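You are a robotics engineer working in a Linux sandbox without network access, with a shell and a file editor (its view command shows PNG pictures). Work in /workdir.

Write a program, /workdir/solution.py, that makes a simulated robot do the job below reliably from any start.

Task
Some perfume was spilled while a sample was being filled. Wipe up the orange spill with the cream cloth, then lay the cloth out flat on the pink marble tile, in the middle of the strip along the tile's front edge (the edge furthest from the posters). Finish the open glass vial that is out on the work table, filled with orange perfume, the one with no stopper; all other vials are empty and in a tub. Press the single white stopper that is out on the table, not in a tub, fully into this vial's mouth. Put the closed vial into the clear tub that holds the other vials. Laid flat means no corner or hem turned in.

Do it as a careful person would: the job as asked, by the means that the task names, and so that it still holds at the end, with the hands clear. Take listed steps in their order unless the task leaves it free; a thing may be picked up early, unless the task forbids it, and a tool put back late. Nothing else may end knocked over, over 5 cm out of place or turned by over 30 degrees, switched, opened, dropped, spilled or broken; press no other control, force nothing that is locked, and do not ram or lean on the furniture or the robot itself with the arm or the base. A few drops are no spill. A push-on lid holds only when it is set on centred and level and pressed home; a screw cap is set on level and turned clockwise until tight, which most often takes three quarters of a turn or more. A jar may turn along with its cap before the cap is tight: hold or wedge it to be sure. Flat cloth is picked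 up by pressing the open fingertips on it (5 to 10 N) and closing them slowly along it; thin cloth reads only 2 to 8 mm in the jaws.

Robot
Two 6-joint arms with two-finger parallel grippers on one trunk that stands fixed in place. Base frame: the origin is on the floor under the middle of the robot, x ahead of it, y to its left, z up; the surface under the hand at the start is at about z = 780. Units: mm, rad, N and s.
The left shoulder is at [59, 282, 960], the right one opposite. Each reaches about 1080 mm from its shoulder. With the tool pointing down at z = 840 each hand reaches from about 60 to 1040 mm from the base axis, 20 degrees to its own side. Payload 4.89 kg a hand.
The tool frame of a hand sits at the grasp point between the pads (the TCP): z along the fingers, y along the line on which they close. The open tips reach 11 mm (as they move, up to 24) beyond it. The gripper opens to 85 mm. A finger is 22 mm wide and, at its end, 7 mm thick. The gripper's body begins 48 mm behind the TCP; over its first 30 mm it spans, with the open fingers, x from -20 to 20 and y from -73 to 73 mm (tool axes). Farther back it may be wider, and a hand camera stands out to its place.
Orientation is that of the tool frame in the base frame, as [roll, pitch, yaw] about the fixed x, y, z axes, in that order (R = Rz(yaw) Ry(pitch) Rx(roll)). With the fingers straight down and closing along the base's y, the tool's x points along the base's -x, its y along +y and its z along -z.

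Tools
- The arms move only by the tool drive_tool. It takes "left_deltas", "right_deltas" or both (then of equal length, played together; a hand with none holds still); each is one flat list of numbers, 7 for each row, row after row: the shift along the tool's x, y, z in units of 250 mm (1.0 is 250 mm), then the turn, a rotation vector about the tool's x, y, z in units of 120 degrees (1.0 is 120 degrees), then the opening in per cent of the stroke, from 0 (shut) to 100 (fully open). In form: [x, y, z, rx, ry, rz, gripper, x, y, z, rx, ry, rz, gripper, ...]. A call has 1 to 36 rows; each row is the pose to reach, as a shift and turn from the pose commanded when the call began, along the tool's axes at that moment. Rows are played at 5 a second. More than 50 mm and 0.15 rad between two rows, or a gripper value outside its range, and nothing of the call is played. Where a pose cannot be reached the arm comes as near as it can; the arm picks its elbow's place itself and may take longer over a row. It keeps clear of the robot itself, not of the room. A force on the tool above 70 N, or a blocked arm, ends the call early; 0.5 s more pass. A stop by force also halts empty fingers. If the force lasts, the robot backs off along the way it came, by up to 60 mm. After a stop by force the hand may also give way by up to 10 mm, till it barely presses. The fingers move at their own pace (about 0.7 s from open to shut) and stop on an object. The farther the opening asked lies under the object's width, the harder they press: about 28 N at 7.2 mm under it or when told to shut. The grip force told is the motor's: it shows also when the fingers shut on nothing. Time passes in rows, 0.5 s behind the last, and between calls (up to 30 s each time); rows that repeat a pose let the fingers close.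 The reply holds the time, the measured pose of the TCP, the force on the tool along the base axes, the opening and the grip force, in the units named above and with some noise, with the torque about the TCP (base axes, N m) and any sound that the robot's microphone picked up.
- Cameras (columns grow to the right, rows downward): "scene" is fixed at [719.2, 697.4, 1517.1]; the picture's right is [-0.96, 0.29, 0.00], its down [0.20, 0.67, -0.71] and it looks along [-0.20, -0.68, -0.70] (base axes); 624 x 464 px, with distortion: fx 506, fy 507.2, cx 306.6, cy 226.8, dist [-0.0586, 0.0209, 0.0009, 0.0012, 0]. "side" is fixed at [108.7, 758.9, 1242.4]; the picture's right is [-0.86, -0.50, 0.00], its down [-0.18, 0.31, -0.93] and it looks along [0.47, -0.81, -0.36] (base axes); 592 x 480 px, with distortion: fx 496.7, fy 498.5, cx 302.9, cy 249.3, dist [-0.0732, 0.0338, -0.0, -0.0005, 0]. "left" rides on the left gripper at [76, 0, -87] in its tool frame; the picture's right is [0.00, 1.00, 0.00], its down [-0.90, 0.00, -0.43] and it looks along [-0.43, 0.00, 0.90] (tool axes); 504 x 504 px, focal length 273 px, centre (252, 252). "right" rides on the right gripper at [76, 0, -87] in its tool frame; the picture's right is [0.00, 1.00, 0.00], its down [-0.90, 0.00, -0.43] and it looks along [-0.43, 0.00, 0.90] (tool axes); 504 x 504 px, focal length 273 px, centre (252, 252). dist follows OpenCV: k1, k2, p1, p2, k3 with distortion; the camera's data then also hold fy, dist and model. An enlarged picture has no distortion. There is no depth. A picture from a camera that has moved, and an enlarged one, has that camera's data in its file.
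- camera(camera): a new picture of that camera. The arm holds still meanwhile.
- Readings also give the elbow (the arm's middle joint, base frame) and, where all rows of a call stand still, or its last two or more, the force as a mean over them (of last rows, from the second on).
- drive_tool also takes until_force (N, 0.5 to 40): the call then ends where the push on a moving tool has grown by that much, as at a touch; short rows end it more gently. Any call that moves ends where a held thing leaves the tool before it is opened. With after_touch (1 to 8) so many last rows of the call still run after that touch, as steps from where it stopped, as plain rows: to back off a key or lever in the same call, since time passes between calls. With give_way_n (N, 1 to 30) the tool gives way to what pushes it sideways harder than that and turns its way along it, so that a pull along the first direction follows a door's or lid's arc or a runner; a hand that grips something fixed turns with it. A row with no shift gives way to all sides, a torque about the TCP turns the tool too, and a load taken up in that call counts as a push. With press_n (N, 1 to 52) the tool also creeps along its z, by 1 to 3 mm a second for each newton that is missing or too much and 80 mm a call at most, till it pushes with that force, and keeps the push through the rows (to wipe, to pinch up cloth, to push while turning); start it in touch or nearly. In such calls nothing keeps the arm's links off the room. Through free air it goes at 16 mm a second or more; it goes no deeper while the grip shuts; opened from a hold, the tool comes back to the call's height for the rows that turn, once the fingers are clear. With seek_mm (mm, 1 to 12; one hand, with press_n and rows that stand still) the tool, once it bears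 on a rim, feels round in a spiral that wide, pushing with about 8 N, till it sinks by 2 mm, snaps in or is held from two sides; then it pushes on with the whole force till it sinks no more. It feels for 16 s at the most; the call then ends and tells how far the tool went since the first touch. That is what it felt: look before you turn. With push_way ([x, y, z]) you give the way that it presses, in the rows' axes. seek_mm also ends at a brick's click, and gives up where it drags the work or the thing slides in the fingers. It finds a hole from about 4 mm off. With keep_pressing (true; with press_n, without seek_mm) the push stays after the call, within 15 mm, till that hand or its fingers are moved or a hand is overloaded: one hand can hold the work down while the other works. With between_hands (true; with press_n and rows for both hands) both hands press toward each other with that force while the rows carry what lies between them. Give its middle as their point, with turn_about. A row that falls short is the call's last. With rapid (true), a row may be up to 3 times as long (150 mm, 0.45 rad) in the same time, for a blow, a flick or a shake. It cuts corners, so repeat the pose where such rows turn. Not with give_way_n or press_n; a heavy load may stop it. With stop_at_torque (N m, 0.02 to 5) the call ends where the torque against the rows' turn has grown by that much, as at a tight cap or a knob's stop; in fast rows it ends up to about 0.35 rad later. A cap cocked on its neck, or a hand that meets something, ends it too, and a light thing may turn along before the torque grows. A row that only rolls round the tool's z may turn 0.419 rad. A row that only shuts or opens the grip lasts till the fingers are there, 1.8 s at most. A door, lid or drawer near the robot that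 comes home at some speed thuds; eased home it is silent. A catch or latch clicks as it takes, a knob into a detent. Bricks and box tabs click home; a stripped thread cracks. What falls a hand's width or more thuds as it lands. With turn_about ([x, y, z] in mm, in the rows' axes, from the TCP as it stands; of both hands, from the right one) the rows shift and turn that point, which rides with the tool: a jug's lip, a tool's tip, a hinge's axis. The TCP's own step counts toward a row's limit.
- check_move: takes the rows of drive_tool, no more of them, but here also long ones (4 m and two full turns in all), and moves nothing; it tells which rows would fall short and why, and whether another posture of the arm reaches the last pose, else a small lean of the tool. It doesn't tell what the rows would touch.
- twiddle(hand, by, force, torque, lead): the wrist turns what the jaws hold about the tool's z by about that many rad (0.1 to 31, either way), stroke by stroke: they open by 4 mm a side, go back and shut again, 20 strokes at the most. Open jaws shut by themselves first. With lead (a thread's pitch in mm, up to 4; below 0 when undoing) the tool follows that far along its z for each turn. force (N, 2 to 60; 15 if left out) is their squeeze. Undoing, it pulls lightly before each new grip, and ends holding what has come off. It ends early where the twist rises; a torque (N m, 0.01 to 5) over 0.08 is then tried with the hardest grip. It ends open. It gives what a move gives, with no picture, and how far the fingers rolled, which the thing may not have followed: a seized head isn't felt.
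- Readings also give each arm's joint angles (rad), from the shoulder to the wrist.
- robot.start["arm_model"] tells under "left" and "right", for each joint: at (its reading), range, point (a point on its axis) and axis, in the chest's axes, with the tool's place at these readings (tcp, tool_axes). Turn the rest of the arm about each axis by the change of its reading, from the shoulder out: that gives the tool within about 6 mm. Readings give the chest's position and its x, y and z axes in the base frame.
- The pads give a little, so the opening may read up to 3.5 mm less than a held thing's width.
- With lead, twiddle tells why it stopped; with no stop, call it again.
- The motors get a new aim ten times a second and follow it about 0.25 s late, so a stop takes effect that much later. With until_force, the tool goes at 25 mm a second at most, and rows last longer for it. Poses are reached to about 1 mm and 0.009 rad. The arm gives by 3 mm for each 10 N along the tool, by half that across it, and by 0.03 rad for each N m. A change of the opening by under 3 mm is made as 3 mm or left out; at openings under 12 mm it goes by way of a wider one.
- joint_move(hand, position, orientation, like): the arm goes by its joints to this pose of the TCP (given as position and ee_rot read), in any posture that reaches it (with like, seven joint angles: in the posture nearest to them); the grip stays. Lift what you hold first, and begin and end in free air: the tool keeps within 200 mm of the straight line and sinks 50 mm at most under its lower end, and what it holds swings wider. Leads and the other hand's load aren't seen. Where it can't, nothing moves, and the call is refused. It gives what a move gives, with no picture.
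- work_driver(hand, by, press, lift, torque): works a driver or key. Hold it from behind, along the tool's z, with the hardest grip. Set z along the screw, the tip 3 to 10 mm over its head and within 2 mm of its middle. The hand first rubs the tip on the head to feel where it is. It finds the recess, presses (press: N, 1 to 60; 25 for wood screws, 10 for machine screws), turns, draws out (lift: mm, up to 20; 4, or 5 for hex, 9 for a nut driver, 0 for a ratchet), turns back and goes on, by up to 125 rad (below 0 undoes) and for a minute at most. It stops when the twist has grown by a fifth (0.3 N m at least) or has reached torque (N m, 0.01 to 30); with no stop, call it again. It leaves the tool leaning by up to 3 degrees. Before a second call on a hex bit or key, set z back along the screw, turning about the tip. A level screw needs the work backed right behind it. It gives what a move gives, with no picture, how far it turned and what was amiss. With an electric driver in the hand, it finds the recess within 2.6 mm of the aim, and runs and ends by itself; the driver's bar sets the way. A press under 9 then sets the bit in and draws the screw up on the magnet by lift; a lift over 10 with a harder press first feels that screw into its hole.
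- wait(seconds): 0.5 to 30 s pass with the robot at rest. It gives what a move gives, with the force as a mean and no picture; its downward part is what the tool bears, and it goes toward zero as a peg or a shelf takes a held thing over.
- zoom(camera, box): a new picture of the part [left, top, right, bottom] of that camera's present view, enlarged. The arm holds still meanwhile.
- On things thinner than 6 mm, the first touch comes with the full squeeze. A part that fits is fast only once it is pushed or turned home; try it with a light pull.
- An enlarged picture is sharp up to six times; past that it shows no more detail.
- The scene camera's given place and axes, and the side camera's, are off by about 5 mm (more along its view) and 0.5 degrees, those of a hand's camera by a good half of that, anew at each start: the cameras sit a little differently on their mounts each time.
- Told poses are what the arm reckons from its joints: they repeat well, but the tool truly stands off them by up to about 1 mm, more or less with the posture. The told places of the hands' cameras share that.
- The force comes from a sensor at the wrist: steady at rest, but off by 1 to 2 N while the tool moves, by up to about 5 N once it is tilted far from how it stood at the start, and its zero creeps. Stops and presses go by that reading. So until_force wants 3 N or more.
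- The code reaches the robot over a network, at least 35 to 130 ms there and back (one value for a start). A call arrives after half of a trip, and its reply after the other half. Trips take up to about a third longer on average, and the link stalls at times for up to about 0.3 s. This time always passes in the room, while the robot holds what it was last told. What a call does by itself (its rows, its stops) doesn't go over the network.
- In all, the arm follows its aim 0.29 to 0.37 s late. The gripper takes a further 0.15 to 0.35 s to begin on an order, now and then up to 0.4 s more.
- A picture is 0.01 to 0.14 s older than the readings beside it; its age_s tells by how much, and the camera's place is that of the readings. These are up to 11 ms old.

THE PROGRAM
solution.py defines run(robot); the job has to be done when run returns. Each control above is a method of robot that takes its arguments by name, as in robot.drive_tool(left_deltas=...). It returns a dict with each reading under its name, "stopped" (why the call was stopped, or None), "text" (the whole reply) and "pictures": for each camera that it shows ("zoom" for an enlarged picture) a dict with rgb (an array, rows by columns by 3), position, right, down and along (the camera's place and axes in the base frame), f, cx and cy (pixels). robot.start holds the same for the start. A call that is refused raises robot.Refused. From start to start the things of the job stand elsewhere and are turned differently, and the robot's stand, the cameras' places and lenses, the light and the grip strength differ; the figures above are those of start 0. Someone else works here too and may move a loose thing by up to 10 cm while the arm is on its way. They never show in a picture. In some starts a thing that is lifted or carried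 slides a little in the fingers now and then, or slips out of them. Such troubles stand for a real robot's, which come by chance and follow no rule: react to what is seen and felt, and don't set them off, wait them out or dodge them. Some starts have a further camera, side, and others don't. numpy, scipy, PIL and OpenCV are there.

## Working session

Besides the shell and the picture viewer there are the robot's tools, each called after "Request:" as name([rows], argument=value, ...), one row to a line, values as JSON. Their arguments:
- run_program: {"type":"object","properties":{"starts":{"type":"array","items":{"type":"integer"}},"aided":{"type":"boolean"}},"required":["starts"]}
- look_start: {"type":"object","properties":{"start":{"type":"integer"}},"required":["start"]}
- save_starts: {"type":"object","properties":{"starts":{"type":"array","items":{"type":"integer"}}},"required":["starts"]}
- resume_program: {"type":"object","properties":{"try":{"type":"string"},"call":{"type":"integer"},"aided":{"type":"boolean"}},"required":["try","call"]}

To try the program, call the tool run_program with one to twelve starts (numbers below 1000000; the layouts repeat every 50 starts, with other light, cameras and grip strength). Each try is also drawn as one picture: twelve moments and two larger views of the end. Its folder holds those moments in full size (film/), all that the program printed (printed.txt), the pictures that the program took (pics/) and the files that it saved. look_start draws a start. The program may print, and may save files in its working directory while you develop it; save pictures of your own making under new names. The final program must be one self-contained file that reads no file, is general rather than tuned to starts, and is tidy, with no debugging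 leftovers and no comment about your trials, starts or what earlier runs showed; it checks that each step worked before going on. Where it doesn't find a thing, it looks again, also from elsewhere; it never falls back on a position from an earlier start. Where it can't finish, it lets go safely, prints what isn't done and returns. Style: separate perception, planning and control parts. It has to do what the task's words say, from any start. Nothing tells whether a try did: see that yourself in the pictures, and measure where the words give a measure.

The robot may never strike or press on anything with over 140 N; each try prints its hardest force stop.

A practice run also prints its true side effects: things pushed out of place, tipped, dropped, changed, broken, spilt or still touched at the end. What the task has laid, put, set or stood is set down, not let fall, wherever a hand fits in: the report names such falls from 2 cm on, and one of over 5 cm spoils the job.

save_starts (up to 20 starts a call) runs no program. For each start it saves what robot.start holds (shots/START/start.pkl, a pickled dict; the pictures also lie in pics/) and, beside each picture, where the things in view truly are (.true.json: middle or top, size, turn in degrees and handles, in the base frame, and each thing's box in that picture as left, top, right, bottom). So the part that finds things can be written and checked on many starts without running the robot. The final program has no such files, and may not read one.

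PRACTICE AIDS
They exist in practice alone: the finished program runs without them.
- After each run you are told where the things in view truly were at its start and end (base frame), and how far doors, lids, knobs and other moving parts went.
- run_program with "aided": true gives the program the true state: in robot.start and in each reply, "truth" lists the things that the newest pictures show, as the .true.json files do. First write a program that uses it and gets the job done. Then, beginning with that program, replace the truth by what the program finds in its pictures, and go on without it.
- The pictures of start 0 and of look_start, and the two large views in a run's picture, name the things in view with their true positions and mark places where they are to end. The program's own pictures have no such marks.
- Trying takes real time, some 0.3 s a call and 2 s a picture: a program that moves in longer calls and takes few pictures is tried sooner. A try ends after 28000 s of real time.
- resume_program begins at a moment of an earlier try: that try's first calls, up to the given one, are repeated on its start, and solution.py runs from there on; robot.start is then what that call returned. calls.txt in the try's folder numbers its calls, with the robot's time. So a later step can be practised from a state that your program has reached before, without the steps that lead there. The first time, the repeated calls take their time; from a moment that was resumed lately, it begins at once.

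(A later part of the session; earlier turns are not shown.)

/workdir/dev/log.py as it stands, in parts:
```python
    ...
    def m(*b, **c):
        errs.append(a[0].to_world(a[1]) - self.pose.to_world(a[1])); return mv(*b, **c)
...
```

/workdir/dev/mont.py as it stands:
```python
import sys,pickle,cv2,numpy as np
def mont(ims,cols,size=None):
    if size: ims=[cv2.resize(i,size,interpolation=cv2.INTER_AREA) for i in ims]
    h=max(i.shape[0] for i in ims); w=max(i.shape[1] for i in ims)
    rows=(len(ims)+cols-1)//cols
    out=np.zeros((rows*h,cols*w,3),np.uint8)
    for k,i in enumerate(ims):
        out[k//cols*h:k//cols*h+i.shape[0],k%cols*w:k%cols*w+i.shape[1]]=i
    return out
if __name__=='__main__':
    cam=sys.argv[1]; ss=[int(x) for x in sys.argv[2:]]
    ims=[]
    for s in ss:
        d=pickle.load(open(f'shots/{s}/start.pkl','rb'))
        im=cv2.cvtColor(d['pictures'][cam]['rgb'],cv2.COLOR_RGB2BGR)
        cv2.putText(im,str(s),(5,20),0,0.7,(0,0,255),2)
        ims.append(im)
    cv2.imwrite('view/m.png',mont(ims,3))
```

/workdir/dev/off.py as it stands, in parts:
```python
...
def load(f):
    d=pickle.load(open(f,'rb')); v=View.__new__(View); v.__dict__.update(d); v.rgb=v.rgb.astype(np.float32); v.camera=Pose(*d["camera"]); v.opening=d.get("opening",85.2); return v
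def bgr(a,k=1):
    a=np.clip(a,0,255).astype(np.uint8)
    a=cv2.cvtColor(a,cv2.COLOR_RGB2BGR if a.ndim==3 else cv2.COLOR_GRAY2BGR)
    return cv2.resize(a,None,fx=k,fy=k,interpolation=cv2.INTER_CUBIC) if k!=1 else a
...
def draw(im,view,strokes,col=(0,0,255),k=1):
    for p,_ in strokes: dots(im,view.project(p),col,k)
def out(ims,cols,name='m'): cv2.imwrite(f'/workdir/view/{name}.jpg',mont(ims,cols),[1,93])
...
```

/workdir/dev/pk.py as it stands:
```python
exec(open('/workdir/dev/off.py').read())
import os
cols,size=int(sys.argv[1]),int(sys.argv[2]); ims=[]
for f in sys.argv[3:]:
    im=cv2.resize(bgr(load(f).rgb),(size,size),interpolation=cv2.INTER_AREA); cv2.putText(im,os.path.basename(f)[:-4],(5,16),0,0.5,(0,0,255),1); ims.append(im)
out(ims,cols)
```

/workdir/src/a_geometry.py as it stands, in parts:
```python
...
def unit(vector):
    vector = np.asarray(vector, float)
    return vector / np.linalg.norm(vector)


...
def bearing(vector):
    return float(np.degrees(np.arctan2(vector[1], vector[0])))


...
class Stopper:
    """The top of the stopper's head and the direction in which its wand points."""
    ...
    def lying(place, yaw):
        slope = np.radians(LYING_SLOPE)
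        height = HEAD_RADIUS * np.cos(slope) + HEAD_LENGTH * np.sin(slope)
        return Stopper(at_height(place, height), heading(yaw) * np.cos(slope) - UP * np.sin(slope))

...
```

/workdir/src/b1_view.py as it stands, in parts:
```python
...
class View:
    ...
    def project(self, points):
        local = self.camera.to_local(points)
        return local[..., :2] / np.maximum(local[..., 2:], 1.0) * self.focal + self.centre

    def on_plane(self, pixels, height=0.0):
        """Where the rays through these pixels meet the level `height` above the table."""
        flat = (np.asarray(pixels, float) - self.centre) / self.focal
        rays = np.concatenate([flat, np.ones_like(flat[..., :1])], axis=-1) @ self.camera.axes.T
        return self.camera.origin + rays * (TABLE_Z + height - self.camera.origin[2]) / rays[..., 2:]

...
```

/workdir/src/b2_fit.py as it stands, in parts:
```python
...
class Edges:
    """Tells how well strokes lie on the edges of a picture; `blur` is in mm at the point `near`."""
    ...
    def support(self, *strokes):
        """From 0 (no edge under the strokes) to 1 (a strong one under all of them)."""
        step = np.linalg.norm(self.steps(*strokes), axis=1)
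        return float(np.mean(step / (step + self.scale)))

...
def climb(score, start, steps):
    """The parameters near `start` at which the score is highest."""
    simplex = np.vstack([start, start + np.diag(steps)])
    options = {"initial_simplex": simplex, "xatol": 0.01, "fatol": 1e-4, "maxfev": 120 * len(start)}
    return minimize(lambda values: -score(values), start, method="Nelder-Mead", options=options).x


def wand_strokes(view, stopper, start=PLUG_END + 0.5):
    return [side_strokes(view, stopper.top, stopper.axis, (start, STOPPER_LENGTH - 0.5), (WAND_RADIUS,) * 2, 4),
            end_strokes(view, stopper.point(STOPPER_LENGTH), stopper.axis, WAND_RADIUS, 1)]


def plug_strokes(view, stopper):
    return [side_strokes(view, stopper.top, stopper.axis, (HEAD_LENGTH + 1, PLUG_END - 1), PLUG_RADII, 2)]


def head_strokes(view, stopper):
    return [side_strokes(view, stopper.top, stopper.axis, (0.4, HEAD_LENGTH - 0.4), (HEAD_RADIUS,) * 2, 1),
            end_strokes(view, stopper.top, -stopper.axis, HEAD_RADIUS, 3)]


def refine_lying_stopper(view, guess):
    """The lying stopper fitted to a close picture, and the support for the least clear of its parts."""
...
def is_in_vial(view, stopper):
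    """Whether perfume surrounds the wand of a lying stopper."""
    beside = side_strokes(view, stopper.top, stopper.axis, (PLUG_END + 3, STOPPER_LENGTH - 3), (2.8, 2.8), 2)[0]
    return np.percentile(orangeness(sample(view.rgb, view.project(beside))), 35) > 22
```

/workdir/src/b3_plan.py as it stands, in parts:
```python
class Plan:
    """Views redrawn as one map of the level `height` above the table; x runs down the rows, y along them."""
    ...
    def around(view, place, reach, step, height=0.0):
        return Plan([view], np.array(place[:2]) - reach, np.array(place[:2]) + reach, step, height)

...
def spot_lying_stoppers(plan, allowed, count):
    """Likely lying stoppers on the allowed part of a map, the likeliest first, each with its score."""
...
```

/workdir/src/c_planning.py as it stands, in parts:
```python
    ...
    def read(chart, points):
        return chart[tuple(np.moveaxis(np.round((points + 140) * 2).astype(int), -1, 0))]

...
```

```bash
cd /workdir; cat dev/log.py | head -80; ls runs/024_start137 | head -20; grep -n "" runs/024_start137/log.txt | sed -n 1,5p; wc -l runs/024_start*/log.txt
```

```text
import pickle, time as _time, traceback, functools
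np.set_printoptions(precision=2, suppress=True)
_n = [0]; _rd = [None]; _log = open('log.txt', 'w')
def _fmt(x):
    if isinstance(x, Patch): return f'P({x.centre[0]:.1f},{x.centre[1]:.1f},{x.yaw:.1f})'
    if isinstance(x, Stopper): return f'S({x.top},{x.axis})'
    if isinstance(x, Pose): return f'T({x.origin})'
    if isinstance(x, View): return f'V{getattr(x,"n",0)}'
    if isinstance(x, np.ndarray): return str(x) if x.size < 7 else f'[{len(x)}]'
    if isinstance(x, (float, np.floating)): return f'{x:.2f}'
    if isinstance(x, (list, tuple)): return '(' + ' '.join(_fmt(y) for y in x[:6]) + ')'
    return str(x)[:100]
def note(*a):
    t = _rd[0].latest['time'] if _rd[0] else 0
    _log.write(f'{t:6.1f} ' + ' '.join(x if isinstance(x, str) else _fmt(x) for x in a) + '\n'); _log.flush()
def _keep(view):
    _n[0] += 1; view.n = _n[0]
    d = dict(view.__dict__); d['rgb'] = np.clip(view.rgb, 0, 255).astype(np.uint8); d['camera'] = (view.camera.origin, view.camera.axes)
    pickle.dump(d, open(f'v{_n[0]:03d}.pkl', 'wb')); return view
for _m in ('picture', 'enlargement'):
    setattr(Hand, _m, (lambda f: lambda *a, **k: _keep(f(*a, **k)))(getattr(Hand, _m)))
def _wrap(f, name, args=True):
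    def g(*a, **k):
        r = f(*a, **k); note('   ', name, _fmt([x for x in a if isinstance(x, View)]) if args else '', '->', r); return r
    return g
for _f in 'refine_vial refine_lying_stopper trace_cloth refine_tub trace_wand merge_stoppers find_strip find_puddles find_heads find_tubs is_open is_in_vial'.split():
    globals()[_f] = _wrap(globals()[_f], _f)
def _step(f, name):
    def g(self, *a, **k):
        note('>', name)
        try: r = f(self, *a, **k)
        except JobError as e:
            if not getattr(e,'seen',0): note('!!', name, str(e)); e.seen=1
            raise
        if r is not None: note('<', name, r)
        return r
    return g
for _f in [n for n in vars(Job) if not n.startswith('_') and n != 'attempt' and callable(vars(Job)[n])]: setattr(Job, _f, _step(getattr(Job, _f), _f))
for _f in ('survey',): setattr(Lookout, _f, _step(getattr(Lookout, _f), _f))
_call = Readings.call
def _call2(self, control, **k):
    _rd[0] = self; r = _call(self, control, **k)
    heard = [l for l in r['text'].split('\n') if l.startswith('heard')]
    if r['stopped'] or heard:
        h = 'left' if 'left_deltas' in k else 'right'
        note('    *', str(r['stopped']).replace('the force on the tool changed by as much as was asked','touch').split('; the commanded')[0][:110], ' '.join(heard), h, np.array(r[h + '_position']), np.array(r[h + '_force']), 'w', r[h + '_grip_width'])
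    return r
Readings.call = _call2
_grasp = Hand.grasp
def _grasp2(self, what, o):
    try: _grasp(self, what, o)
    finally: note('    grasp', what, self.width, float(self.reading('grip_force')), self.pose)
Hand.grasp = _grasp2
_settle = Hand.settle
def _settle2(self, *a, **k):
    errs = []; mv = self.move
    def m(*b, **c):
        errs.append(a[0].to_world(a[1]) - self.pose.to_world(a[1])); return mv(*b, **c)
    self.move = m
    try: r = _settle(self, *a, **k)
    finally: del self.move
    note('    settle', len(errs), a[0].to_world(a[1]) - self.pose.to_world(a[1]))
Hand.settle = _settle2
_run = run
def run(robot):
    t = _time.process_time()
    try: _run(robot)
    except Exception: note(traceback.format_exc()); raise
    note('end, cpu', _time.process_time() - t)

_press = Hand.press
def _press2(self, f, n):
    r = _press(self, f, n); note('    press', f, 'tip', self.pose.to_world([0, 0, tip_reach(self.opening)]), self.reading('force')); return r
Hand.press = _press2
calls.txt
film
film.png
log.txt
pics
printed.txt
solution.py
v001.pkl
v002.pkl
v003.pkl
v004.pkl
v005.pkl
v006.pkl
v007.pkl
v008.pkl
v009.pkl
v010.pkl
v011.pkl
v012.pkl
v013.pkl
1:   0.0 > look_round
2:  13.2 > survey
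3:  31.9     find_strip () -> P(729.6,-0.7,0.1)
4:  31.9     refine_tub (V11) -> (P(901.7,-225.6,104.9) 0.56)
5:  31.9     refine_tub (V12) -> (P(901.2,-222.3,104.9) 0.51)
   124 runs/024_start1000/log.txt
   145 runs/024_start1001/log.txt
   148 runs/024_start1006/log.txt
   147 runs/024_start1039/log.txt
   316 runs/024_start137/log.txt
   325 runs/024_start150/log.txt
   337 runs/024_start166/log.txt
   133 runs/024_start2038/log.txt
   132 runs/024_start3009/log.txt
   126 runs/024_start5003/log.txt
   130 runs/024_start571/log.txt
   127 runs/024_start6016/log.txt
  2190 total
```

```bash
cd /workdir; grep -v "^\s*[0-9.]*\s*\*" runs/024_start137/log.txt | awk '$1>160' | cut -c1-200 | head -120
```

```text
 161.1     grasp stopper 10.80 11.40 T([ 633.6 -106.7  805.5])
 161.1 < grip_stopper S([-7.11 -0.18 19.02],[ 0.65 -0.    0.76])
 161.1 < take_stopper S([-7.11 -0.18 19.02],[ 0.65 -0.    0.76])
 162.4 > line_up
 165.1 !! INJECT drop T([520.3   1.6 900.1])
 175.4 !! line_up what the right hand held slipped out
 176.7 > close_vial
 184.9     refine_lying_stopper (V30) -> (S([413.08 119.45 786.48],[ 0.01  0.99 -0.15]) 0.04)
 184.9     refine_vial (V30) -> ([404.25 135.6 ] 0.41)
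 184.9     is_open (V30) -> True
 184.9 > set_stopper
 184.9 > stances_for_stopper
 184.9 < stances_for_stopper (([3] T([322.94 249.94 936.43])) ([3] T([265.91 158.96 936.43])) ([3] T([272.77  86.66 936.43])))
 184.9 > take_stopper
 192.4     refine_lying_stopper (V31) -> (S([ 624.86 -109.98  786.48],[-0.97 -0.19 -0.15]) 0.03)
 192.4 > survey
 215.3     refine_tub (V36) -> (P(902.4,-225.4,105.3) 0.60)
 215.3     refine_tub (V37) -> (P(901.5,-222.2,105.0) 0.48)
 215.3     refine_tub (V33) -> (P(975.9,221.9,162.5) 0.73)
 215.3     refine_tub (V34) -> (P(976.4,222.4,162.2) 0.71)
 215.3     refine_tub (V32) -> (P(296.3,284.1,84.1) 0.27)
 215.3     refine_tub (V36) -> (P(733.6,-28.6,90.8) 0.18)
 215.3     refine_tub (V35) -> (P(300.5,65.6,87.3) 0.23)
 215.3     find_tubs () -> (P(902.4,-225.4,105.3) P(975.9,221.9,162.5))
 228.7     refine_lying_stopper (V38) -> (S([604.28  44.01 786.48],[ 0.9   0.41 -0.15]) 0.35)
 231.8     refine_lying_stopper (V39) -> (S([935.54 -79.99 786.48],[ 0.63  0.76 -0.15]) 0.24)
 233.9     refine_lying_stopper (V40) -> (S([981.06 -25.87 786.48],[-0.64 -0.75 -0.15]) 0.07)
 236.1     refine_lying_stopper (V41) -> (S([936.37 -79.92 786.48],[ 0.58  0.8  -0.15]) 0.30)
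 238.3     refine_lying_stopper (V42) -> (S([983.46 -29.   786.48],[-0.72 -0.68 -0.15]) 0.19)
 238.3 > survey
 261.1     refine_tub (V45) -> (P(976.4,222.0,162.3) 0.72)
 261.1     refine_tub (V48) -> (P(902.1,-225.1,104.4) 0.44)
 261.1     refine_tub (V45) -> (P(718.5,-0.5,177.7) 0.36)
 261.1     refine_tub (V43) -> (P(385.1,200.8,0.2) 0.23)
 261.1     find_tubs () -> (P(976.4,222.0,162.3))
 273.7     refine_lying_stopper (V49) -> (S([981.16 -30.89 786.48],[-0.72 -0.68 -0.15]) 0.33)
 275.7     refine_lying_stopper (V50) -> (S([936.19 -80.12 786.48],[ 0.58  0.8  -0.15]) 0.30)
 278.8     refine_lying_stopper (V51) -> (S([604.37  44.02 786.48],[ 0.9   0.41 -0.15]) 0.34)
 287.8     refine_lying_stopper (V52) -> (S([1066.36  256.93  786.48],[-0.99 -0.02 -0.15]) 0.15)
 297.0     refine_lying_stopper (V53) -> (S([982.37 -29.46 786.48],[-0.71 -0.69 -0.15]) 0.18)
 297.0 > survey
 321.2     refine_tub (V56) -> (P(900.0,-225.7,105.8) 0.55)
 321.2     refine_tub (V58) -> (P(900.9,-222.3,104.4) 0.46)
 321.2     refine_tub (V59) -> (P(902.1,-225.5,104.9) 0.49)
 321.2     refine_tub (V55) -> (P(976.2,222.1,162.5) 0.68)
 321.2     refine_tub (V56) -> (P(976.6,222.3,161.8) 0.65)
 321.2     refine_tub (V54) -> (P(689.2,-26.9,2.0) 0.41)
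 321.2     find_tubs () -> (P(900.0,-225.7,105.8) P(976.2,222.1,162.5))
 334.5     refine_lying_stopper (V60) -> (S([936.24 -80.15 786.48],[ 0.58  0.8  -0.15]) 0.31)
 337.5     refine_lying_stopper (V61) -> (S([604.63  43.72 786.48],[ 0.87  0.46 -0.15]) 0.42)
 337.5 > can_take
 337.5 < can_take False
 337.5 > move_stopper
 339.4     refine_lying_stopper (V62) -> (S([604.35  44.04 786.48],[ 0.9   0.41 -0.15]) 0.34)
 339.4 > survey
 362.2     refine_tub (V65) -> (P(900.1,-226.9,105.2) 0.53)
 362.2     refine_tub (V67) -> (P(901.2,-222.8,104.8) 0.49)
 362.2     refine_tub (V68) -> (P(901.9,-225.4,104.9) 0.49)
 362.2     refine_tub (V64) -> (P(975.8,221.7,162.6) 0.68)
 362.2     refine_tub (V65) -> (P(976.1,221.6,162.2) 0.69)
 362.2     refine_tub (V63) -> (P(687.0,-25.1,-0.9) 0.40)
 362.2     find_tubs () -> (P(900.1,-226.9,105.2) P(976.1,221.6,162.2))
 374.8     refine_lying_stopper (V69) -> (S([933.   -78.46 786.48],[ 0.7   0.69 -0.15]) 0.13)
 376.8     refine_lying_stopper (V70) -> (S([981.04 -31.01 786.48],[-0.72 -0.68 -0.15]) 0.31)
 379.9     refine_lying_stopper (V71) -> (S([604.4   43.85 786.48],[ 0.87  0.46 -0.15]) 0.46)
 379.9 > can_take
 379.9 < can_take True
 379.9 > grip_stopper
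 383.4     refine_lying_stopper (V72) -> (S([604.14  43.77 786.48],[ 0.87  0.46 -0.15]) 0.22)
 383.4 !! grip_stopper the stopper no longer lies where it was seen
 385.6 > close_vial
 393.2     refine_lying_stopper (V73) -> (S([413.78 119.41 786.48],[-0.04  0.99 -0.15]) 0.05)
 393.2     refine_vial (V73) -> ([404.1  135.78] 0.40)
 393.2     is_open (V73) -> True
 393.2 > set_stopper
 393.2 > stances_for_stopper
 393.2 < stances_for_stopper (([3] T([322.74 250.08 936.43])) ([3] T([265.75 159.08 936.43])) ([3] T([272.64  86.78 936.43])))
 393.2 > take_stopper
 401.3     refine_lying_stopper (V74) -> (S([604.33  44.   786.48],[ 0.9   0.41 -0.15]) 0.37)
 401.3 > survey
 424.2     refine_tub (V77) -> (P(900.4,-225.7,105.0) 0.52)
 424.2     refine_tub (V79) -> (P(901.4,-222.8,104.7) 0.50)
 424.2     refine_tub (V80) -> (P(902.2,-225.3,105.0) 0.49)
 424.2     refine_tub (V76) -> (P(976.3,222.5,162.2) 0.69)
 424.2     refine_tub (V77) -> (P(976.4,222.8,162.2) 0.68)
 424.2     refine_tub (V75) -> (P(690.8,-25.6,3.4) 0.41)
 424.2     refine_tub (V78) -> (P(284.6,-156.0,-0.2) 0.45)
 424.2     find_tubs () -> (P(900.4,-225.7,105.0) P(976.3,222.5,162.2))
 436.8     refine_lying_stopper (V81) -> (S([936.02 -81.08 786.48],[ 0.58  0.8  -0.15]) 0.31)
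 438.8     refine_lying_stopper (V82) -> (S([938.15 -78.52 786.48],[ 0.58  0.8  -0.15]) 0.27)
 441.9     refine_lying_stopper (V83) -> (S([604.34  43.78 786.48],[ 0.87  0.46 -0.15]) 0.41)
 444.8     refine_lying_stopper (V84) -> (S([982.47 -29.41 786.48],[-0.71 -0.69 -0.15]) 0.19)
 446.9     refine_lying_stopper (V85) -> (S([931.93 -78.55 786.48],[ 0.72  0.67 -0.15]) 0.17)
 446.9 > survey
 470.4     refine_tub (V90) -> (P(902.0,-225.7,104.6) 0.58)
 470.4     refine_tub (V91) -> (P(901.1,-221.9,105.0) 0.49)
 470.4     refine_tub (V87) -> (P(975.9,221.8,162.4) 0.74)
 470.4     refine_tub (V88) -> (P(976.7,222.8,162.2) 0.71)
 470.4     refine_tub (V91) -> (P(978.4,223.7,162.2) 0.46)
 470.4     refine_tub (V86) -> (P(297.6,283.7,84.3) 0.27)
 470.4     refine_tub (V90) -> (P(733.3,-30.1,90.5) 0.19)
 470.4     refine_tub (V89) -> (P(303.5,63.4,84.6) 0.24)
 470.4     find_tubs () -> (P(902.0,-225.7,104.6) P(975.9,221.8,162.4))
 483.6     refine_lying_stopper (V92) -> (S([604.43  43.92 786.48],[ 0.87  0.46 -0.15]) 0.47)
 483.6 > can_take
 483.6 < can_take False
 483.6 > move_stopper
 485.4     refine_lying_stopper (V93) -> (S([604.42  43.76 786.48],[ 0.87  0.46 -0.15]) 0.38)
 485.4 > survey
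 508.9     refine_tub (V98) -> (P(902.3,-224.3,106.7) 0.57)
 508.9     refine_tub (V99) -> (P(901.2,-222.0,104.9) 0.52)
 508.9     refine_tub (V95) -> (P(975.3,222.3,162.6) 0.72)
 508.9     refine_tub (V96) -> (P(976.4,222.1,162.2) 0.72)
 508.9     refine_tub (V94) -> (P(297.3,283.8,84.2) 0.29)
 508.9     refine_tub (V98) -> (P(733.3,-29.0,91.2) 0.19)
 508.9     refine_tub (V97) -> (P(299.8,66.2,87.8) 0.22)
 508.9     find_tubs () -> (P(902.3,-224.3,106.7) P(975.3,222.3,162.6))
 522.0     refine_lying_stopper (V100) -> (S([604.32  43.99 786.48],[ 0.9   0.41 -0.15]) 0.38)
 525.1     refine_lying_stopper (V101) -> (S([981.48 -31.19 786.48],[-0.72 -0.68 -0.15]) 0.31)
 527.4     refine_lying_stopper (V102) -> (S([982.89 -29.   786.48],[-0.71 -0.68 -0.15]) 0.21)
```

```bash
cd /workdir; python3 dev/pk.py 3 420 runs/024_start137/v038.pkl runs/024_start137/v051.pkl runs/024_start137/v061.pkl runs/024_start137/v062.pkl runs/024_start137/v072.pkl runs/024_start137/v074.pkl
```

```text
(no output)
```

View /workdir/view/m.jpg

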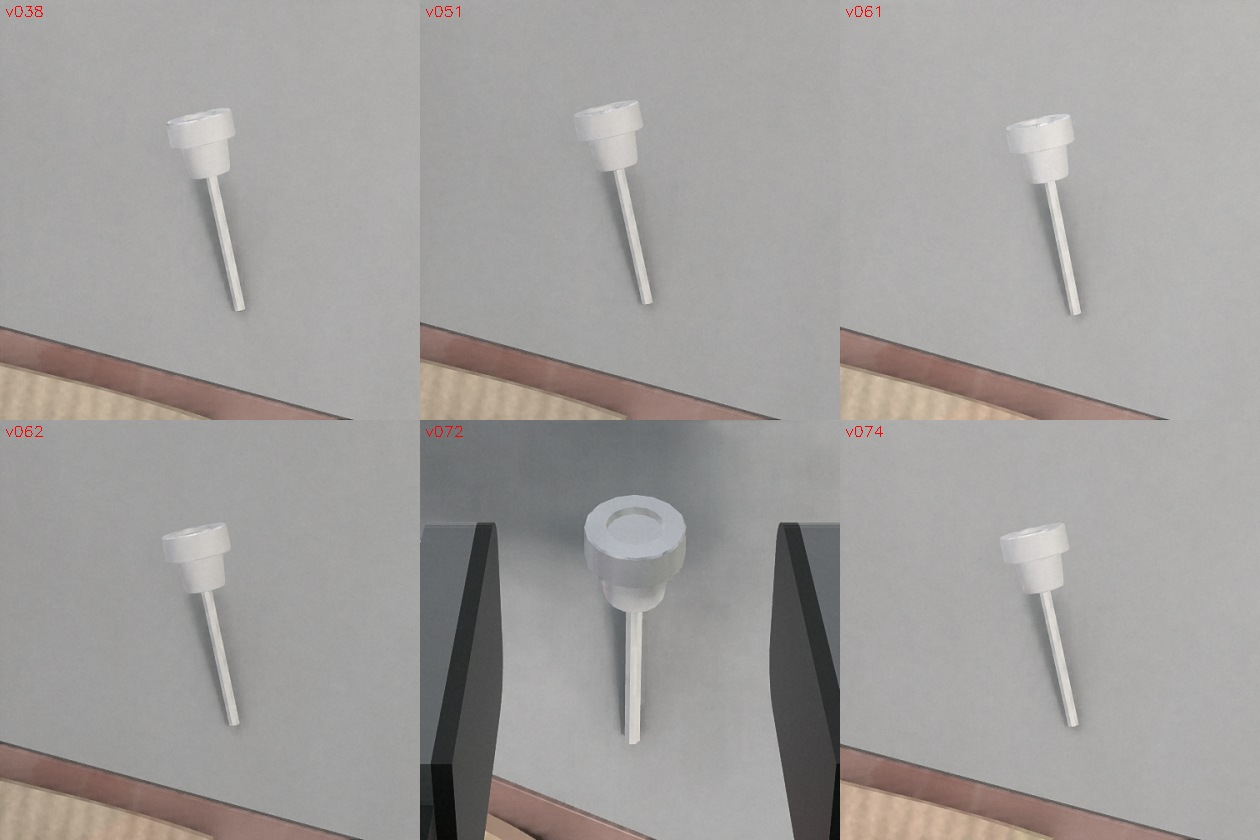

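```bash
cd /workdir; cat dev/off.py; cat > dev/t_stop.py <<'EOF'
exec(open('dev/off.py').read())
import sys
ims=[]
for f in sys.argv[1:]:
    v=load(f)
    c=v.on_plane(np.array(v.rgb.shape[1::-1])/2,3.5)
    plan = Plan.around(v, c, 36, 0.6, height=3.5)
    (g,contrast),=spot_lying_stoppers(plan, plan.seen, 1)
    s,sup=refine_lying_stopper(v,g)
    e=Edges(v,s.top,0.18)
    print(f,round(contrast,2),round(sup,2),[round(e.support(*p(v,s)),2) for p in (head_strokes,plug_strokes,wand_strokes)],[round(e.support(x),2) for x in head_strokes(v,s)])
    im=np.clip(v.rgb,0,255).astype(np.uint8).copy()
    im=cv2.resize(im,None,fx=2,fy=2)
    for p in (head_strokes,plug_strokes,wand_strokes):
        for pts,_ in p(v,s):
            for q in v.project(pts): cv2.circle(im,(int(q[0]*2+1),int(q[1]*2+1)),1,(255,0,0),-1)
    ims.append(cv2.resize(im,(640,640)))
cv2.imwrite('view/m.jpg',np.hstack(ims[:3])[...,::-1])
EOF
python3 dev/t_stop.py runs/024_start137/v038.pkl runs/024_start137/v061.pkl runs/024_start137/v072.pkl
```

```text
import glob,pickle,sys,time
sys.path.insert(0,'/workdir/dev')
for _f in sorted(glob.glob('/workdir/src/*.py')): exec(compile(open(_f).read() if _f.endswith('geometry.py') else open(_f).read(),_f,'exec'))
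from mont import mont
np.set_printoptions(precision=2,suppress=True)
def load(f):
    d=pickle.load(open(f,'rb')); v=View.__new__(View); v.__dict__.update(d); v.rgb=v.rgb.astype(np.float32); v.camera=Pose(*d["camera"]); v.opening=d.get("opening",85.2); return v
def bgr(a,k=1):
    a=np.clip(a,0,255).astype(np.uint8)
    a=cv2.cvtColor(a,cv2.COLOR_RGB2BGR if a.ndim==3 else cv2.COLOR_GRAY2BGR)
    return cv2.resize(a,None,fx=k,fy=k,interpolation=cv2.INTER_CUBIC) if k!=1 else a
def dots(im,px,col=(0,0,255),k=1,r=0):
    for u,v in np.reshape(px,(-1,2)): cv2.circle(im,(int(round((u+.5)*k-.5)),int(round((v+.5)*k-.5))),r,col,-1)
def draw(im,view,strokes,col=(0,0,255),k=1):
    for p,_ in strokes: dots(im,view.project(p),col,k)
def out(ims,cols,name='m'): cv2.imwrite(f'/workdir/view/{name}.jpg',mont(ims,cols),[1,93])
import json
def run11(s,names):
    T=json.load(open(f'/workdir/runs/011_start{s}/truth.json'))
    e=np.array([t for t in T if t['name'].startswith('pink')][0]['top'])
    bal={}
    for h,n in (('r','003_farr'),('l','004_farl')):
        pl=Plan.around(load(f'/workdir/runs/011_start{s}/{n}.pkl'),e+[-95,40,0],15,1.0); c=np.median(pl.rgb.reshape(-1,3),axis=0); bal[h]=c[1]/c
    vs=[]
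    for n in names:
        v=load(glob.glob(f'/workdir/runs/011_start{s}/*_{n}.pkl')[0]); v.rgb=v.rgb*np.float32(bal['r' if n in('nearr','farr','stop') else 'l']); vs.append(v)
    return vs,T,e
S11=(1,2,3,5,8,9,11,14,21,25,32,37)
runs/024_start137/v038.pkl 1.9 0.43 [0.52, 0.43, 0.71] [0.48, 0.54]
runs/024_start137/v061.pkl 1.96 0.38 [0.42, 0.39, 0.38] [0.36, 0.47]Traceback (most recent call last):
  File "/workdir/dev/t_stop.py", line 8, in <module>
    (g,contrast),=spot_lying_stoppers(plan, plan.seen, 1)
    ^^^^^^^^^^^^^
ValueError: not enough values to unpack (expected 1, got 0)
```

```bash
cd /workdir; python3 dev/t_stop.py runs/024_start137/v038.pkl runs/024_start137/v061.pkl runs/024_start137/v074.pkl
```

```text
runs/024_start137/v038.pkl 1.9 0.43 [0.52, 0.43, 0.71] [0.48, 0.54]
runs/024_start137/v061.pkl 1.96 0.38 [0.42, 0.39, 0.38] [0.36, 0.47]
runs/024_start137/v074.pkl 1.9 0.44 [0.52, 0.44, 0.72] [0.5, 0.53]
```

View /workdir/view/m.jpg

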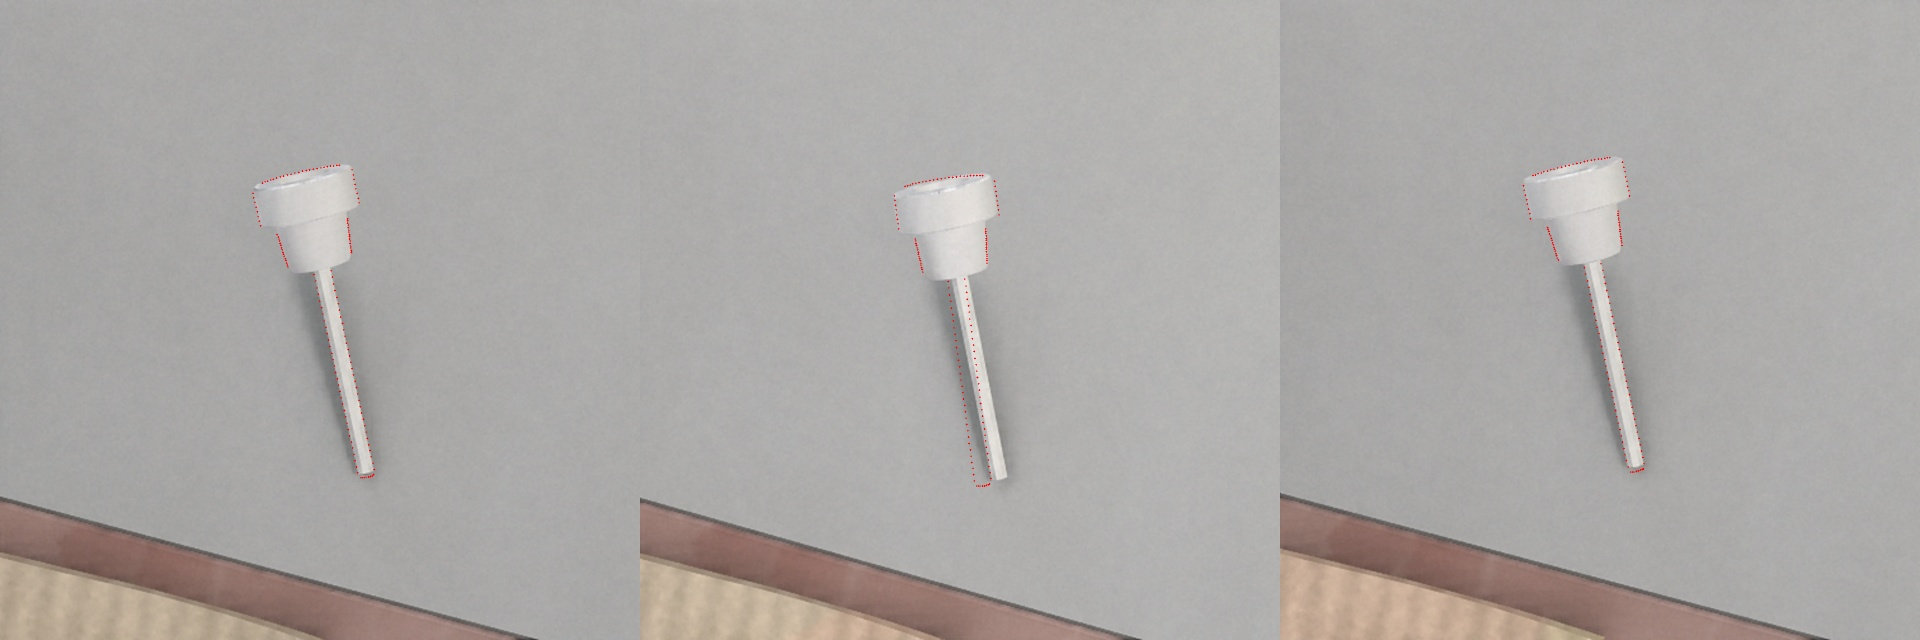

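```bash
cd /workdir; cat > dev/t_stop2.py <<'EOF'
import re,glob,pickle
rows=[]
for f in sorted(glob.glob('runs/02[1-4]_start*/log.txt')):
    L=open(f).read().split('\n'); d=f[:-7]
    for i,l in enumerate(L):
        m=re.search(r'refine_lying_stopper \(V(\d+)\) -> \(S\(\[(.*?)\],\[(.*?)\]\) ([\d.]+)\)',l)
        if m:
            top=[float(x) for x in m[2].split()]; ax=[float(x) for x in m[3].split()]
            grip='> grip_stopper' in L[i-1]
            vial=any('(V%s)'%m[1] in x and ('refine_vial' in x or 'is_in_vial' in x) for x in L[i+1:i+3])
            rows.append((d+'v%03d.pkl'%int(m[1]),top,ax,float(m[4]),grip,vial))
pickle.dump(rows,open('dev/stoprows.pkl','wb'))
import numpy as np
print(len(rows))
print('grip',np.sort([r[3] for r in rows if r[4]]))
print('look',np.sort([r[3] for r in rows if not r[4] and not r[5]]))
print('vial',np.sort([r[3] for r in rows if r[5]])[-40:])
EOF
python3 dev/t_stop2.py; nproc
```

```text
912
grip [0.17 0.17 0.19 0.19 0.22 0.35 0.39 0.4  0.4  0.4  0.41 0.42 0.45 0.45
 0.46 0.47 0.48 0.48 0.5  0.52 0.53 0.54 0.54 0.54 0.55 0.55 0.55 0.56
 0.56 0.56 0.56 0.57 0.57 0.57 0.58 0.58 0.58 0.58 0.59 0.59 0.59 0.59
 0.59 0.59 0.59 0.59 0.6  0.6  0.6  0.6  0.6  0.6  0.6  0.6  0.6  0.61
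 0.61 0.61 0.62 0.62 0.62 0.62 0.62 0.63 0.63 0.63 0.64 0.64 0.64 0.65
 0.65 0.65 0.65 0.66 0.66 0.68 0.69 0.69]
look [0.02 0.03 0.03 0.03 0.03 0.04 0.04 0.05 0.05 0.06 0.06 0.06 0.06 0.06
 0.06 0.06 0.07 0.07 0.07 0.07 0.07 0.07 0.08 0.09 0.09 0.11 0.12 0.12
 0.13 0.13 0.14 0.14 0.14 0.14 0.14 0.14 0.14 0.15 0.15 0.15 0.15 0.15
 0.15 0.15 0.15 0.15 0.15 0.16 0.16 0.16 0.16 0.16 0.16 0.16 0.16 0.16
 0.16 0.16 0.17 0.17 0.17 0.17 0.17 0.17 0.17 0.17 0.17 0.17 0.17 0.17
 0.17 0.17 0.18 0.18 0.18 0.18 0.18 0.18 0.18 0.18 0.18 0.18 0.18 0.19
 0.19 0.19 0.19 0.19 0.19 0.19 0.19 0.19 0.2  0.2  0.2  0.21 0.21 0.21
 0.21 0.21 0.21 0.21 0.21 0.21 0.22 0.22 0.22 0.22 0.22 0.23 0.23 0.24
 0.24 0.24 0.24 0.24 0.25 0.25 0.25 0.25 0.25 0.25 0.26 0.26 0.27 0.27
 0.27 0.27 0.27 0.27 0.28 0.28 0.28 0.28 0.28 0.28 0.28 0.28 0.28 0.28
 0.28 0.28 0.28 0.28 0.28 0.28 0.28 0.28 0.28 0.28 0.28 0.29 0.29 0.29
 0.29 0.29 0.29 0.29 0.29 0.29 0.29 0.29 0.29 0.29 0.3  0.3  0.3  0.3
 0.3  0.3  0.3  0.3  0.3  0.3  0.3  0.3  0.3  0.3  0.3  0.3  0.3  0.3
 0.3  0.3  0.3  0.3  0.3  0.3  0.3  0.31 0.31 0.31 0.31 0.31 0.31 0.31
 0.31 0.31 0.31 0.31 0.31 0.31 0.31 0.31 0.32 0.32 0.32 0.32 0.32 0.32
 0.32 0.32 0.33 0.33 0.34 0.34 0.34 0.35 0.35 0.35 0.36 0.37 0.37 0.37
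 0.37 0.38 0.38 0.38 0.38 0.39 0.39 0.4  0.4  0.41 0.42 0.42 0.42 0.45
 0.45 0.46 0.47 0.47 0.47 0.48 0.48 0.49 0.49 0.49 0.5  0.5  0.5  0.5
 0.5  0.5  0.51 0.51 0.51 0.51 0.51 0.51 0.51 0.51 0.51 0.51 0.52 0.52
 0.52 0.52 0.52 0.52 0.52 0.52 0.52 0.52 0.52 0.53 0.53 0.53 0.53 0.53
 0.53 0.53 0.53 0.53 0.53 0.53 0.53 0.53 0.53 0.54 0.54 0.54 0.54 0.54
 0.54 0.54 0.54 0.54 0.54 0.54 0.54 0.54 0.54 0.55 0.55 0.55 0.55 0.55
 0.55 0.55 0.55 0.55 0.55 0.55 0.55 0.55 0.55 0.55 0.55 0.55 0.55 0.55
 0.55 0.55 0.55 0.56 0.56 0.56 0.56 0.56 0.56 0.56 0.56 0.56 0.56 0.56
 0.56 0.56 0.56 0.56 0.56 0.56 0.56 0.56 0.56 0.56 0.56 0.56 0.56 0.56
 0.57 0.57 0.57 0.57 0.57 0.57 0.57 0.57 0.57 0.57 0.57 0.57 0.57 0.57
 0.57 0.57 0.57 0.57 0.57 0.57 0.57 0.57 0.58 0.58 0.58 0.58 0.58 0.58
 0.58 0.58 0.58 0.58 0.58 0.58 0.58 0.58 0.58 0.58 0.58 0.58 0.58 0.58
 0.58 0.58 0.59 0.59 0.59 0.59 0.59 0.59 0.59 0.59 0.59 0.59 0.59 0.59
 0.6  0.6  0.6  0.6  0.6  0.6  0.6  0.6  0.6  0.6  0.6  0.6  0.6  0.6
 0.6  0.6  0.6  0.6  0.61 0.61 0.61 0.61 0.61 0.61 0.61 0.61 0.61 0.61
 0.61 0.61 0.61 0.61 0.61 0.61 0.61 0.62 0.62 0.62 0.62 0.62 0.62 0.62
 0.62 0.62 0.62 0.62 0.62 0.62 0.62 0.62 0.62 0.62 0.62 0.62 0.63 0.63
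 0.63 0.63 0.63 0.63 0.63 0.63 0.64 0.64 0.64 0.65 0.65 0.65 0.65 0.65
 0.66 0.67 0.67 0.67 0.67 0.68 0.68]
vial [0.56 0.56 0.56 0.56 0.56 0.56 0.56 0.57 0.57 0.58 0.58 0.58 0.59 0.59
 0.6  0.6  0.6  0.6  0.6  0.6  0.61 0.61 0.61 0.61 0.61 0.61 0.61 0.62
 0.62 0.62 0.63 0.63 0.63 0.63 0.64 0.64 0.64 0.65 0.67 0.7 ]
2
```

```bash
cd /workdir; cat > dev/t_stop3.py <<'EOF'
exec(open('dev/off.py').read())
rows=pickle.load(open('dev/stoprows.pkl','rb'))
sel=sorted([r for r in rows if r[4]],key=lambda r:r[3])[:12]
ims=[]
for f,top,ax,sup,_,_ in sel:
    v=load(f); s=Stopper(np.array(top),unit(ax)); e=Edges(v,s.top,0.18)
    im=bgr(v.rgb)
    for p in (head_strokes,plug_strokes,wand_strokes): draw(im,v,p(v,s))
    t=f[5:].replace('_start',' ')[:-4]+str([round(e.support(*p(v,s)),2) for p in (head_strokes,plug_strokes,wand_strokes)])
    im=cv2.resize(im,(420,420)); cv2.putText(im,t,(2,14),0,0.45,(0,0,255),1); ims.append(im)
out(ims,4)
EOF
python3 dev/t_stop3.py
```

```text
(no output)
```

View /workdir/view/m.jpg

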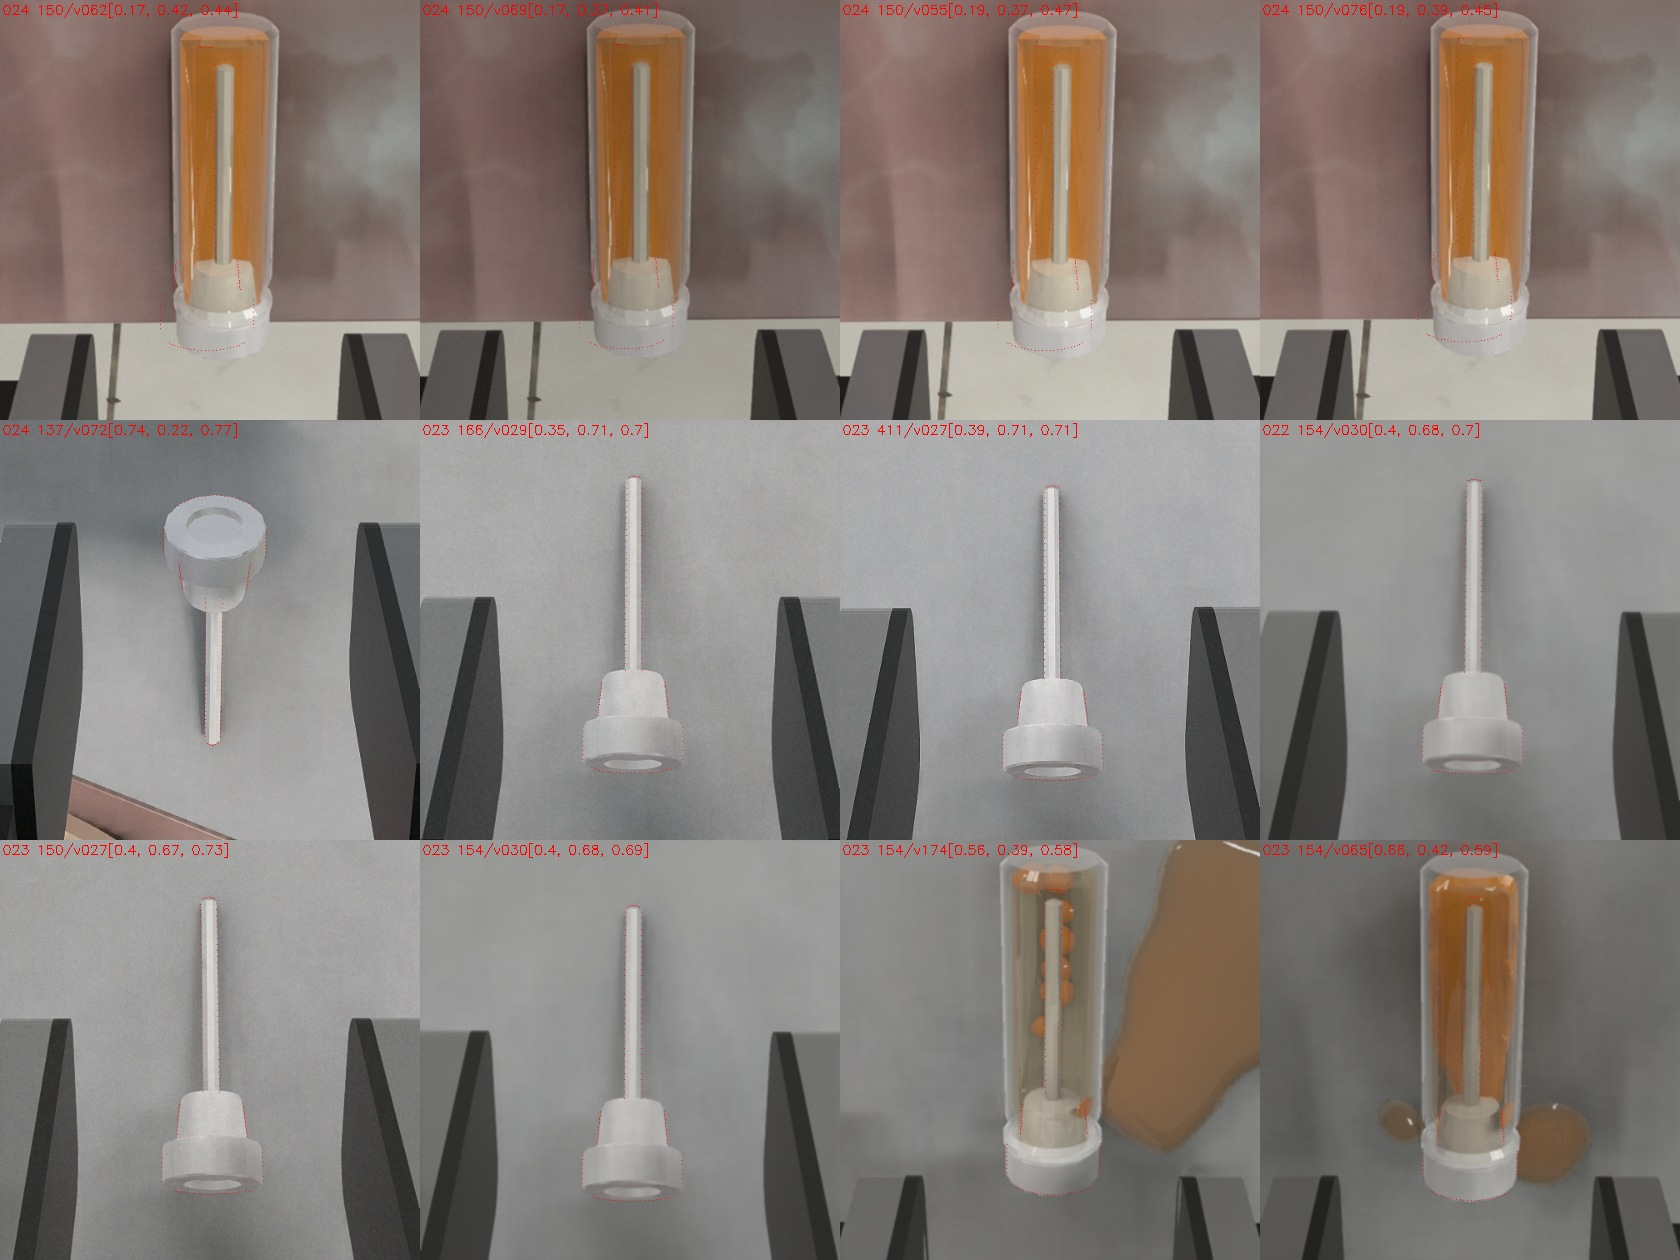

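```bash
cd /workdir; cat > dev/t_stop4.py <<'EOF'
exec(open('dev/off.py').read())
from multiprocessing import Pool
rows=pickle.load(open('dev/stoprows.pkl','rb'))
PLUG_RADII=(4.1,3.65)
def refine2(view, guess):
    def score(trial):
        stopper = Stopper.lying(trial[:2], trial[2])
        return edges.support(*head_strokes(view, stopper), *plug_strokes(view, stopper), *wand_strokes(view, stopper))
    starts=[np.array([*guess.top[:2], bearing(guess.axis)+t]) for t in (-4,0,4)]
    for blur in (0.45, 0.18):
        edges = Edges(view, guess.top, blur)
        starts=[climb(score, v, np.array([1.0, 1.0, 3.0]) * blur) for v in starts]
    values=max(starts,key=score)
    s = Stopper.lying(values[:2], values[2])
    return s,[edges.support(*p(view,s)) for p in (head_strokes,plug_strokes,wand_strokes)]+[edges.support(*head_strokes(view,s),*plug_strokes(view,s))]
def job(r):
    f,top,ax,sup,grip,vial=r
    v=load(f); g=Stopper(np.array(top),unit(ax)); c=None
    if not grip:
        plan = Plan.around(v, v.on_plane(np.array(v.rgb.shape[1::-1])/2,3.5), 36, 0.6, height=3.5)
        k=spot_lying_stoppers(plan, plan.seen, 1)
        if not k: return None
        g,c=k[0]
    s,p=refine2(v,g)
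    return f,grip,vial,sup,c,p,s.top,s.axis,is_in_vial(v,s)
import random
random.seed(1)
sel=[r for r in rows if r[4] or 0.27<r[3]<0.5 or random.random()<0.25]
print(len(sel))
with Pool(2) as P: res=[x for x in P.map(job,sel,4) if x]
pickle.dump(res,open('dev/stopres.pkl','wb'))
EOF
time OMP_NUM_THREADS=1 python3 dev/t_stop4.py
```

```text
377
real	1m2.083s
user	2m0.556s
sys	0m1.885s
```

```bash
cd /workdir; cat > dev/t_stop5.py <<'EOF'
exec(open('dev/off.py').read())
res=pickle.load(open('dev/stopres.pkl','rb'))
new=lambda r:min(r[5][2],r[5][3])
print('grip',np.sort([new(r) for r in res if r[1]]))
look=[r for r in res if not r[1] and not r[2]]
print('look, contrast>1.3',np.sort([new(r) for r in look if r[4]>1.3]))
print('look, contrast<1.3',np.sort([new(r) for r in look if r[4]<=1.3]))
print('vial',np.sort([new(r) for r in res if r[2] and r[8]]), np.sort([new(r) for r in res if r[2] and not r[8]]))
sel=sorted([r for r in look if r[4]>1.3],key=new)[:10]+sorted([r for r in look if r[4]<=1.3],key=new)[-10:]
ims=[]
for r in sel:
    v=load(r[0]); s=Stopper(r[6],r[7]); im=bgr(v.rgb)
    for p in (head_strokes,plug_strokes,wand_strokes): draw(im,v,p(v,s))
    t=r[0][5:].replace('_start',' ')[:-4]+' c%.1f '%r[4]
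    im=cv2.resize(im,(330,330)); cv2.putText(im,t,(2,14),0,0.45,(0,0,255),1);cv2.putText(im,str(np.round(r[5],2)),(2,30),0,0.45,(0,0,255),1); ims.append(im)
out(ims,5)
EOF
python3 dev/t_stop5.py
```

```text
grip [0.25 0.44 0.46 0.47 0.5  0.51 0.51 0.51 0.53 0.53 0.54 0.55 0.55 0.55
 0.57 0.58 0.58 0.59 0.59 0.6  0.6  0.6  0.61 0.61 0.61 0.61 0.61 0.61
 0.62 0.62 0.62 0.62 0.62 0.62 0.62 0.62 0.62 0.63 0.63 0.63 0.64 0.64
 0.64 0.64 0.64 0.64 0.64 0.64 0.64 0.65 0.65 0.65 0.65 0.65 0.65 0.65
 0.65 0.65 0.65 0.65 0.65 0.65 0.66 0.66 0.66 0.66 0.66 0.67 0.67 0.67
 0.67 0.67 0.68 0.68 0.69 0.7  0.7  0.71]
look, contrast>1.3 [0.18 0.18 0.18 0.19 0.19 0.21 0.21 0.21 0.21 0.21 0.22 0.22 0.22 0.22
 0.22 0.22 0.22 0.22 0.22 0.22 0.23 0.23 0.24 0.25 0.25 0.25 0.25 0.25
 0.25 0.28 0.28 0.28 0.28 0.28 0.28 0.29 0.29 0.29 0.29 0.29 0.29 0.29
 0.3  0.3  0.3  0.3  0.3  0.3  0.3  0.3  0.31 0.31 0.31 0.31 0.31 0.31
 0.31 0.31 0.32 0.32 0.32 0.32 0.32 0.32 0.33 0.33 0.33 0.33 0.33 0.34
 0.34 0.34 0.34 0.34 0.35 0.35 0.35 0.35 0.36 0.36 0.36 0.36 0.37 0.38
 0.42 0.44 0.46 0.46 0.47 0.47 0.47 0.48 0.48 0.49 0.49 0.49 0.52 0.52
 0.53 0.53 0.53 0.53 0.54 0.54 0.55 0.56 0.56 0.57 0.57 0.57 0.58 0.58
 0.58 0.58 0.58 0.59 0.6  0.6  0.6  0.6  0.6  0.6  0.6  0.6  0.6  0.6
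 0.6  0.61 0.61 0.61 0.61 0.61 0.61 0.61 0.61 0.62 0.62 0.62 0.62 0.62
 0.63 0.63 0.63 0.63 0.63 0.64 0.65 0.65 0.65 0.65 0.65 0.66 0.66 0.66
 0.66 0.66 0.66 0.66 0.68 0.69 0.69 0.7  0.7  0.71 0.71]
look, contrast<1.3 [0.08 0.08 0.08 0.12 0.12 0.12 0.13 0.14 0.16 0.16 0.17 0.18 0.18 0.19
 0.2  0.2  0.2  0.23 0.23 0.28 0.29 0.29 0.29 0.29 0.29 0.29 0.3  0.3
 0.31 0.31 0.31 0.32 0.32 0.32 0.32 0.33 0.33 0.33 0.34 0.34 0.34 0.36
 0.37 0.37 0.38 0.38 0.55 0.62 0.62 0.62 0.62]
vial [0.66 0.66 0.68 0.69 0.69 0.7  0.73 0.75 0.75 0.76] [0.02 0.04 0.04 0.05 0.06 0.06 0.07 0.07 0.07 0.08 0.09 0.09 0.09 0.1
 0.1  0.1  0.11 0.11 0.11 0.11 0.11 0.12 0.12 0.12 0.12 0.13 0.13 0.13
 0.13 0.14 0.14 0.14 0.14 0.15 0.15 0.15 0.15 0.16 0.16 0.16 0.16 0.16
 0.16 0.16 0.16 0.16 0.17 0.17 0.17 0.17 0.17 0.17 0.18 0.18 0.19 0.19
 0.2  0.2  0.2  0.2  0.23 0.27 0.28 0.3  0.33 0.33 0.33 0.34 0.34 0.37
 0.38 0.57 0.64]
```

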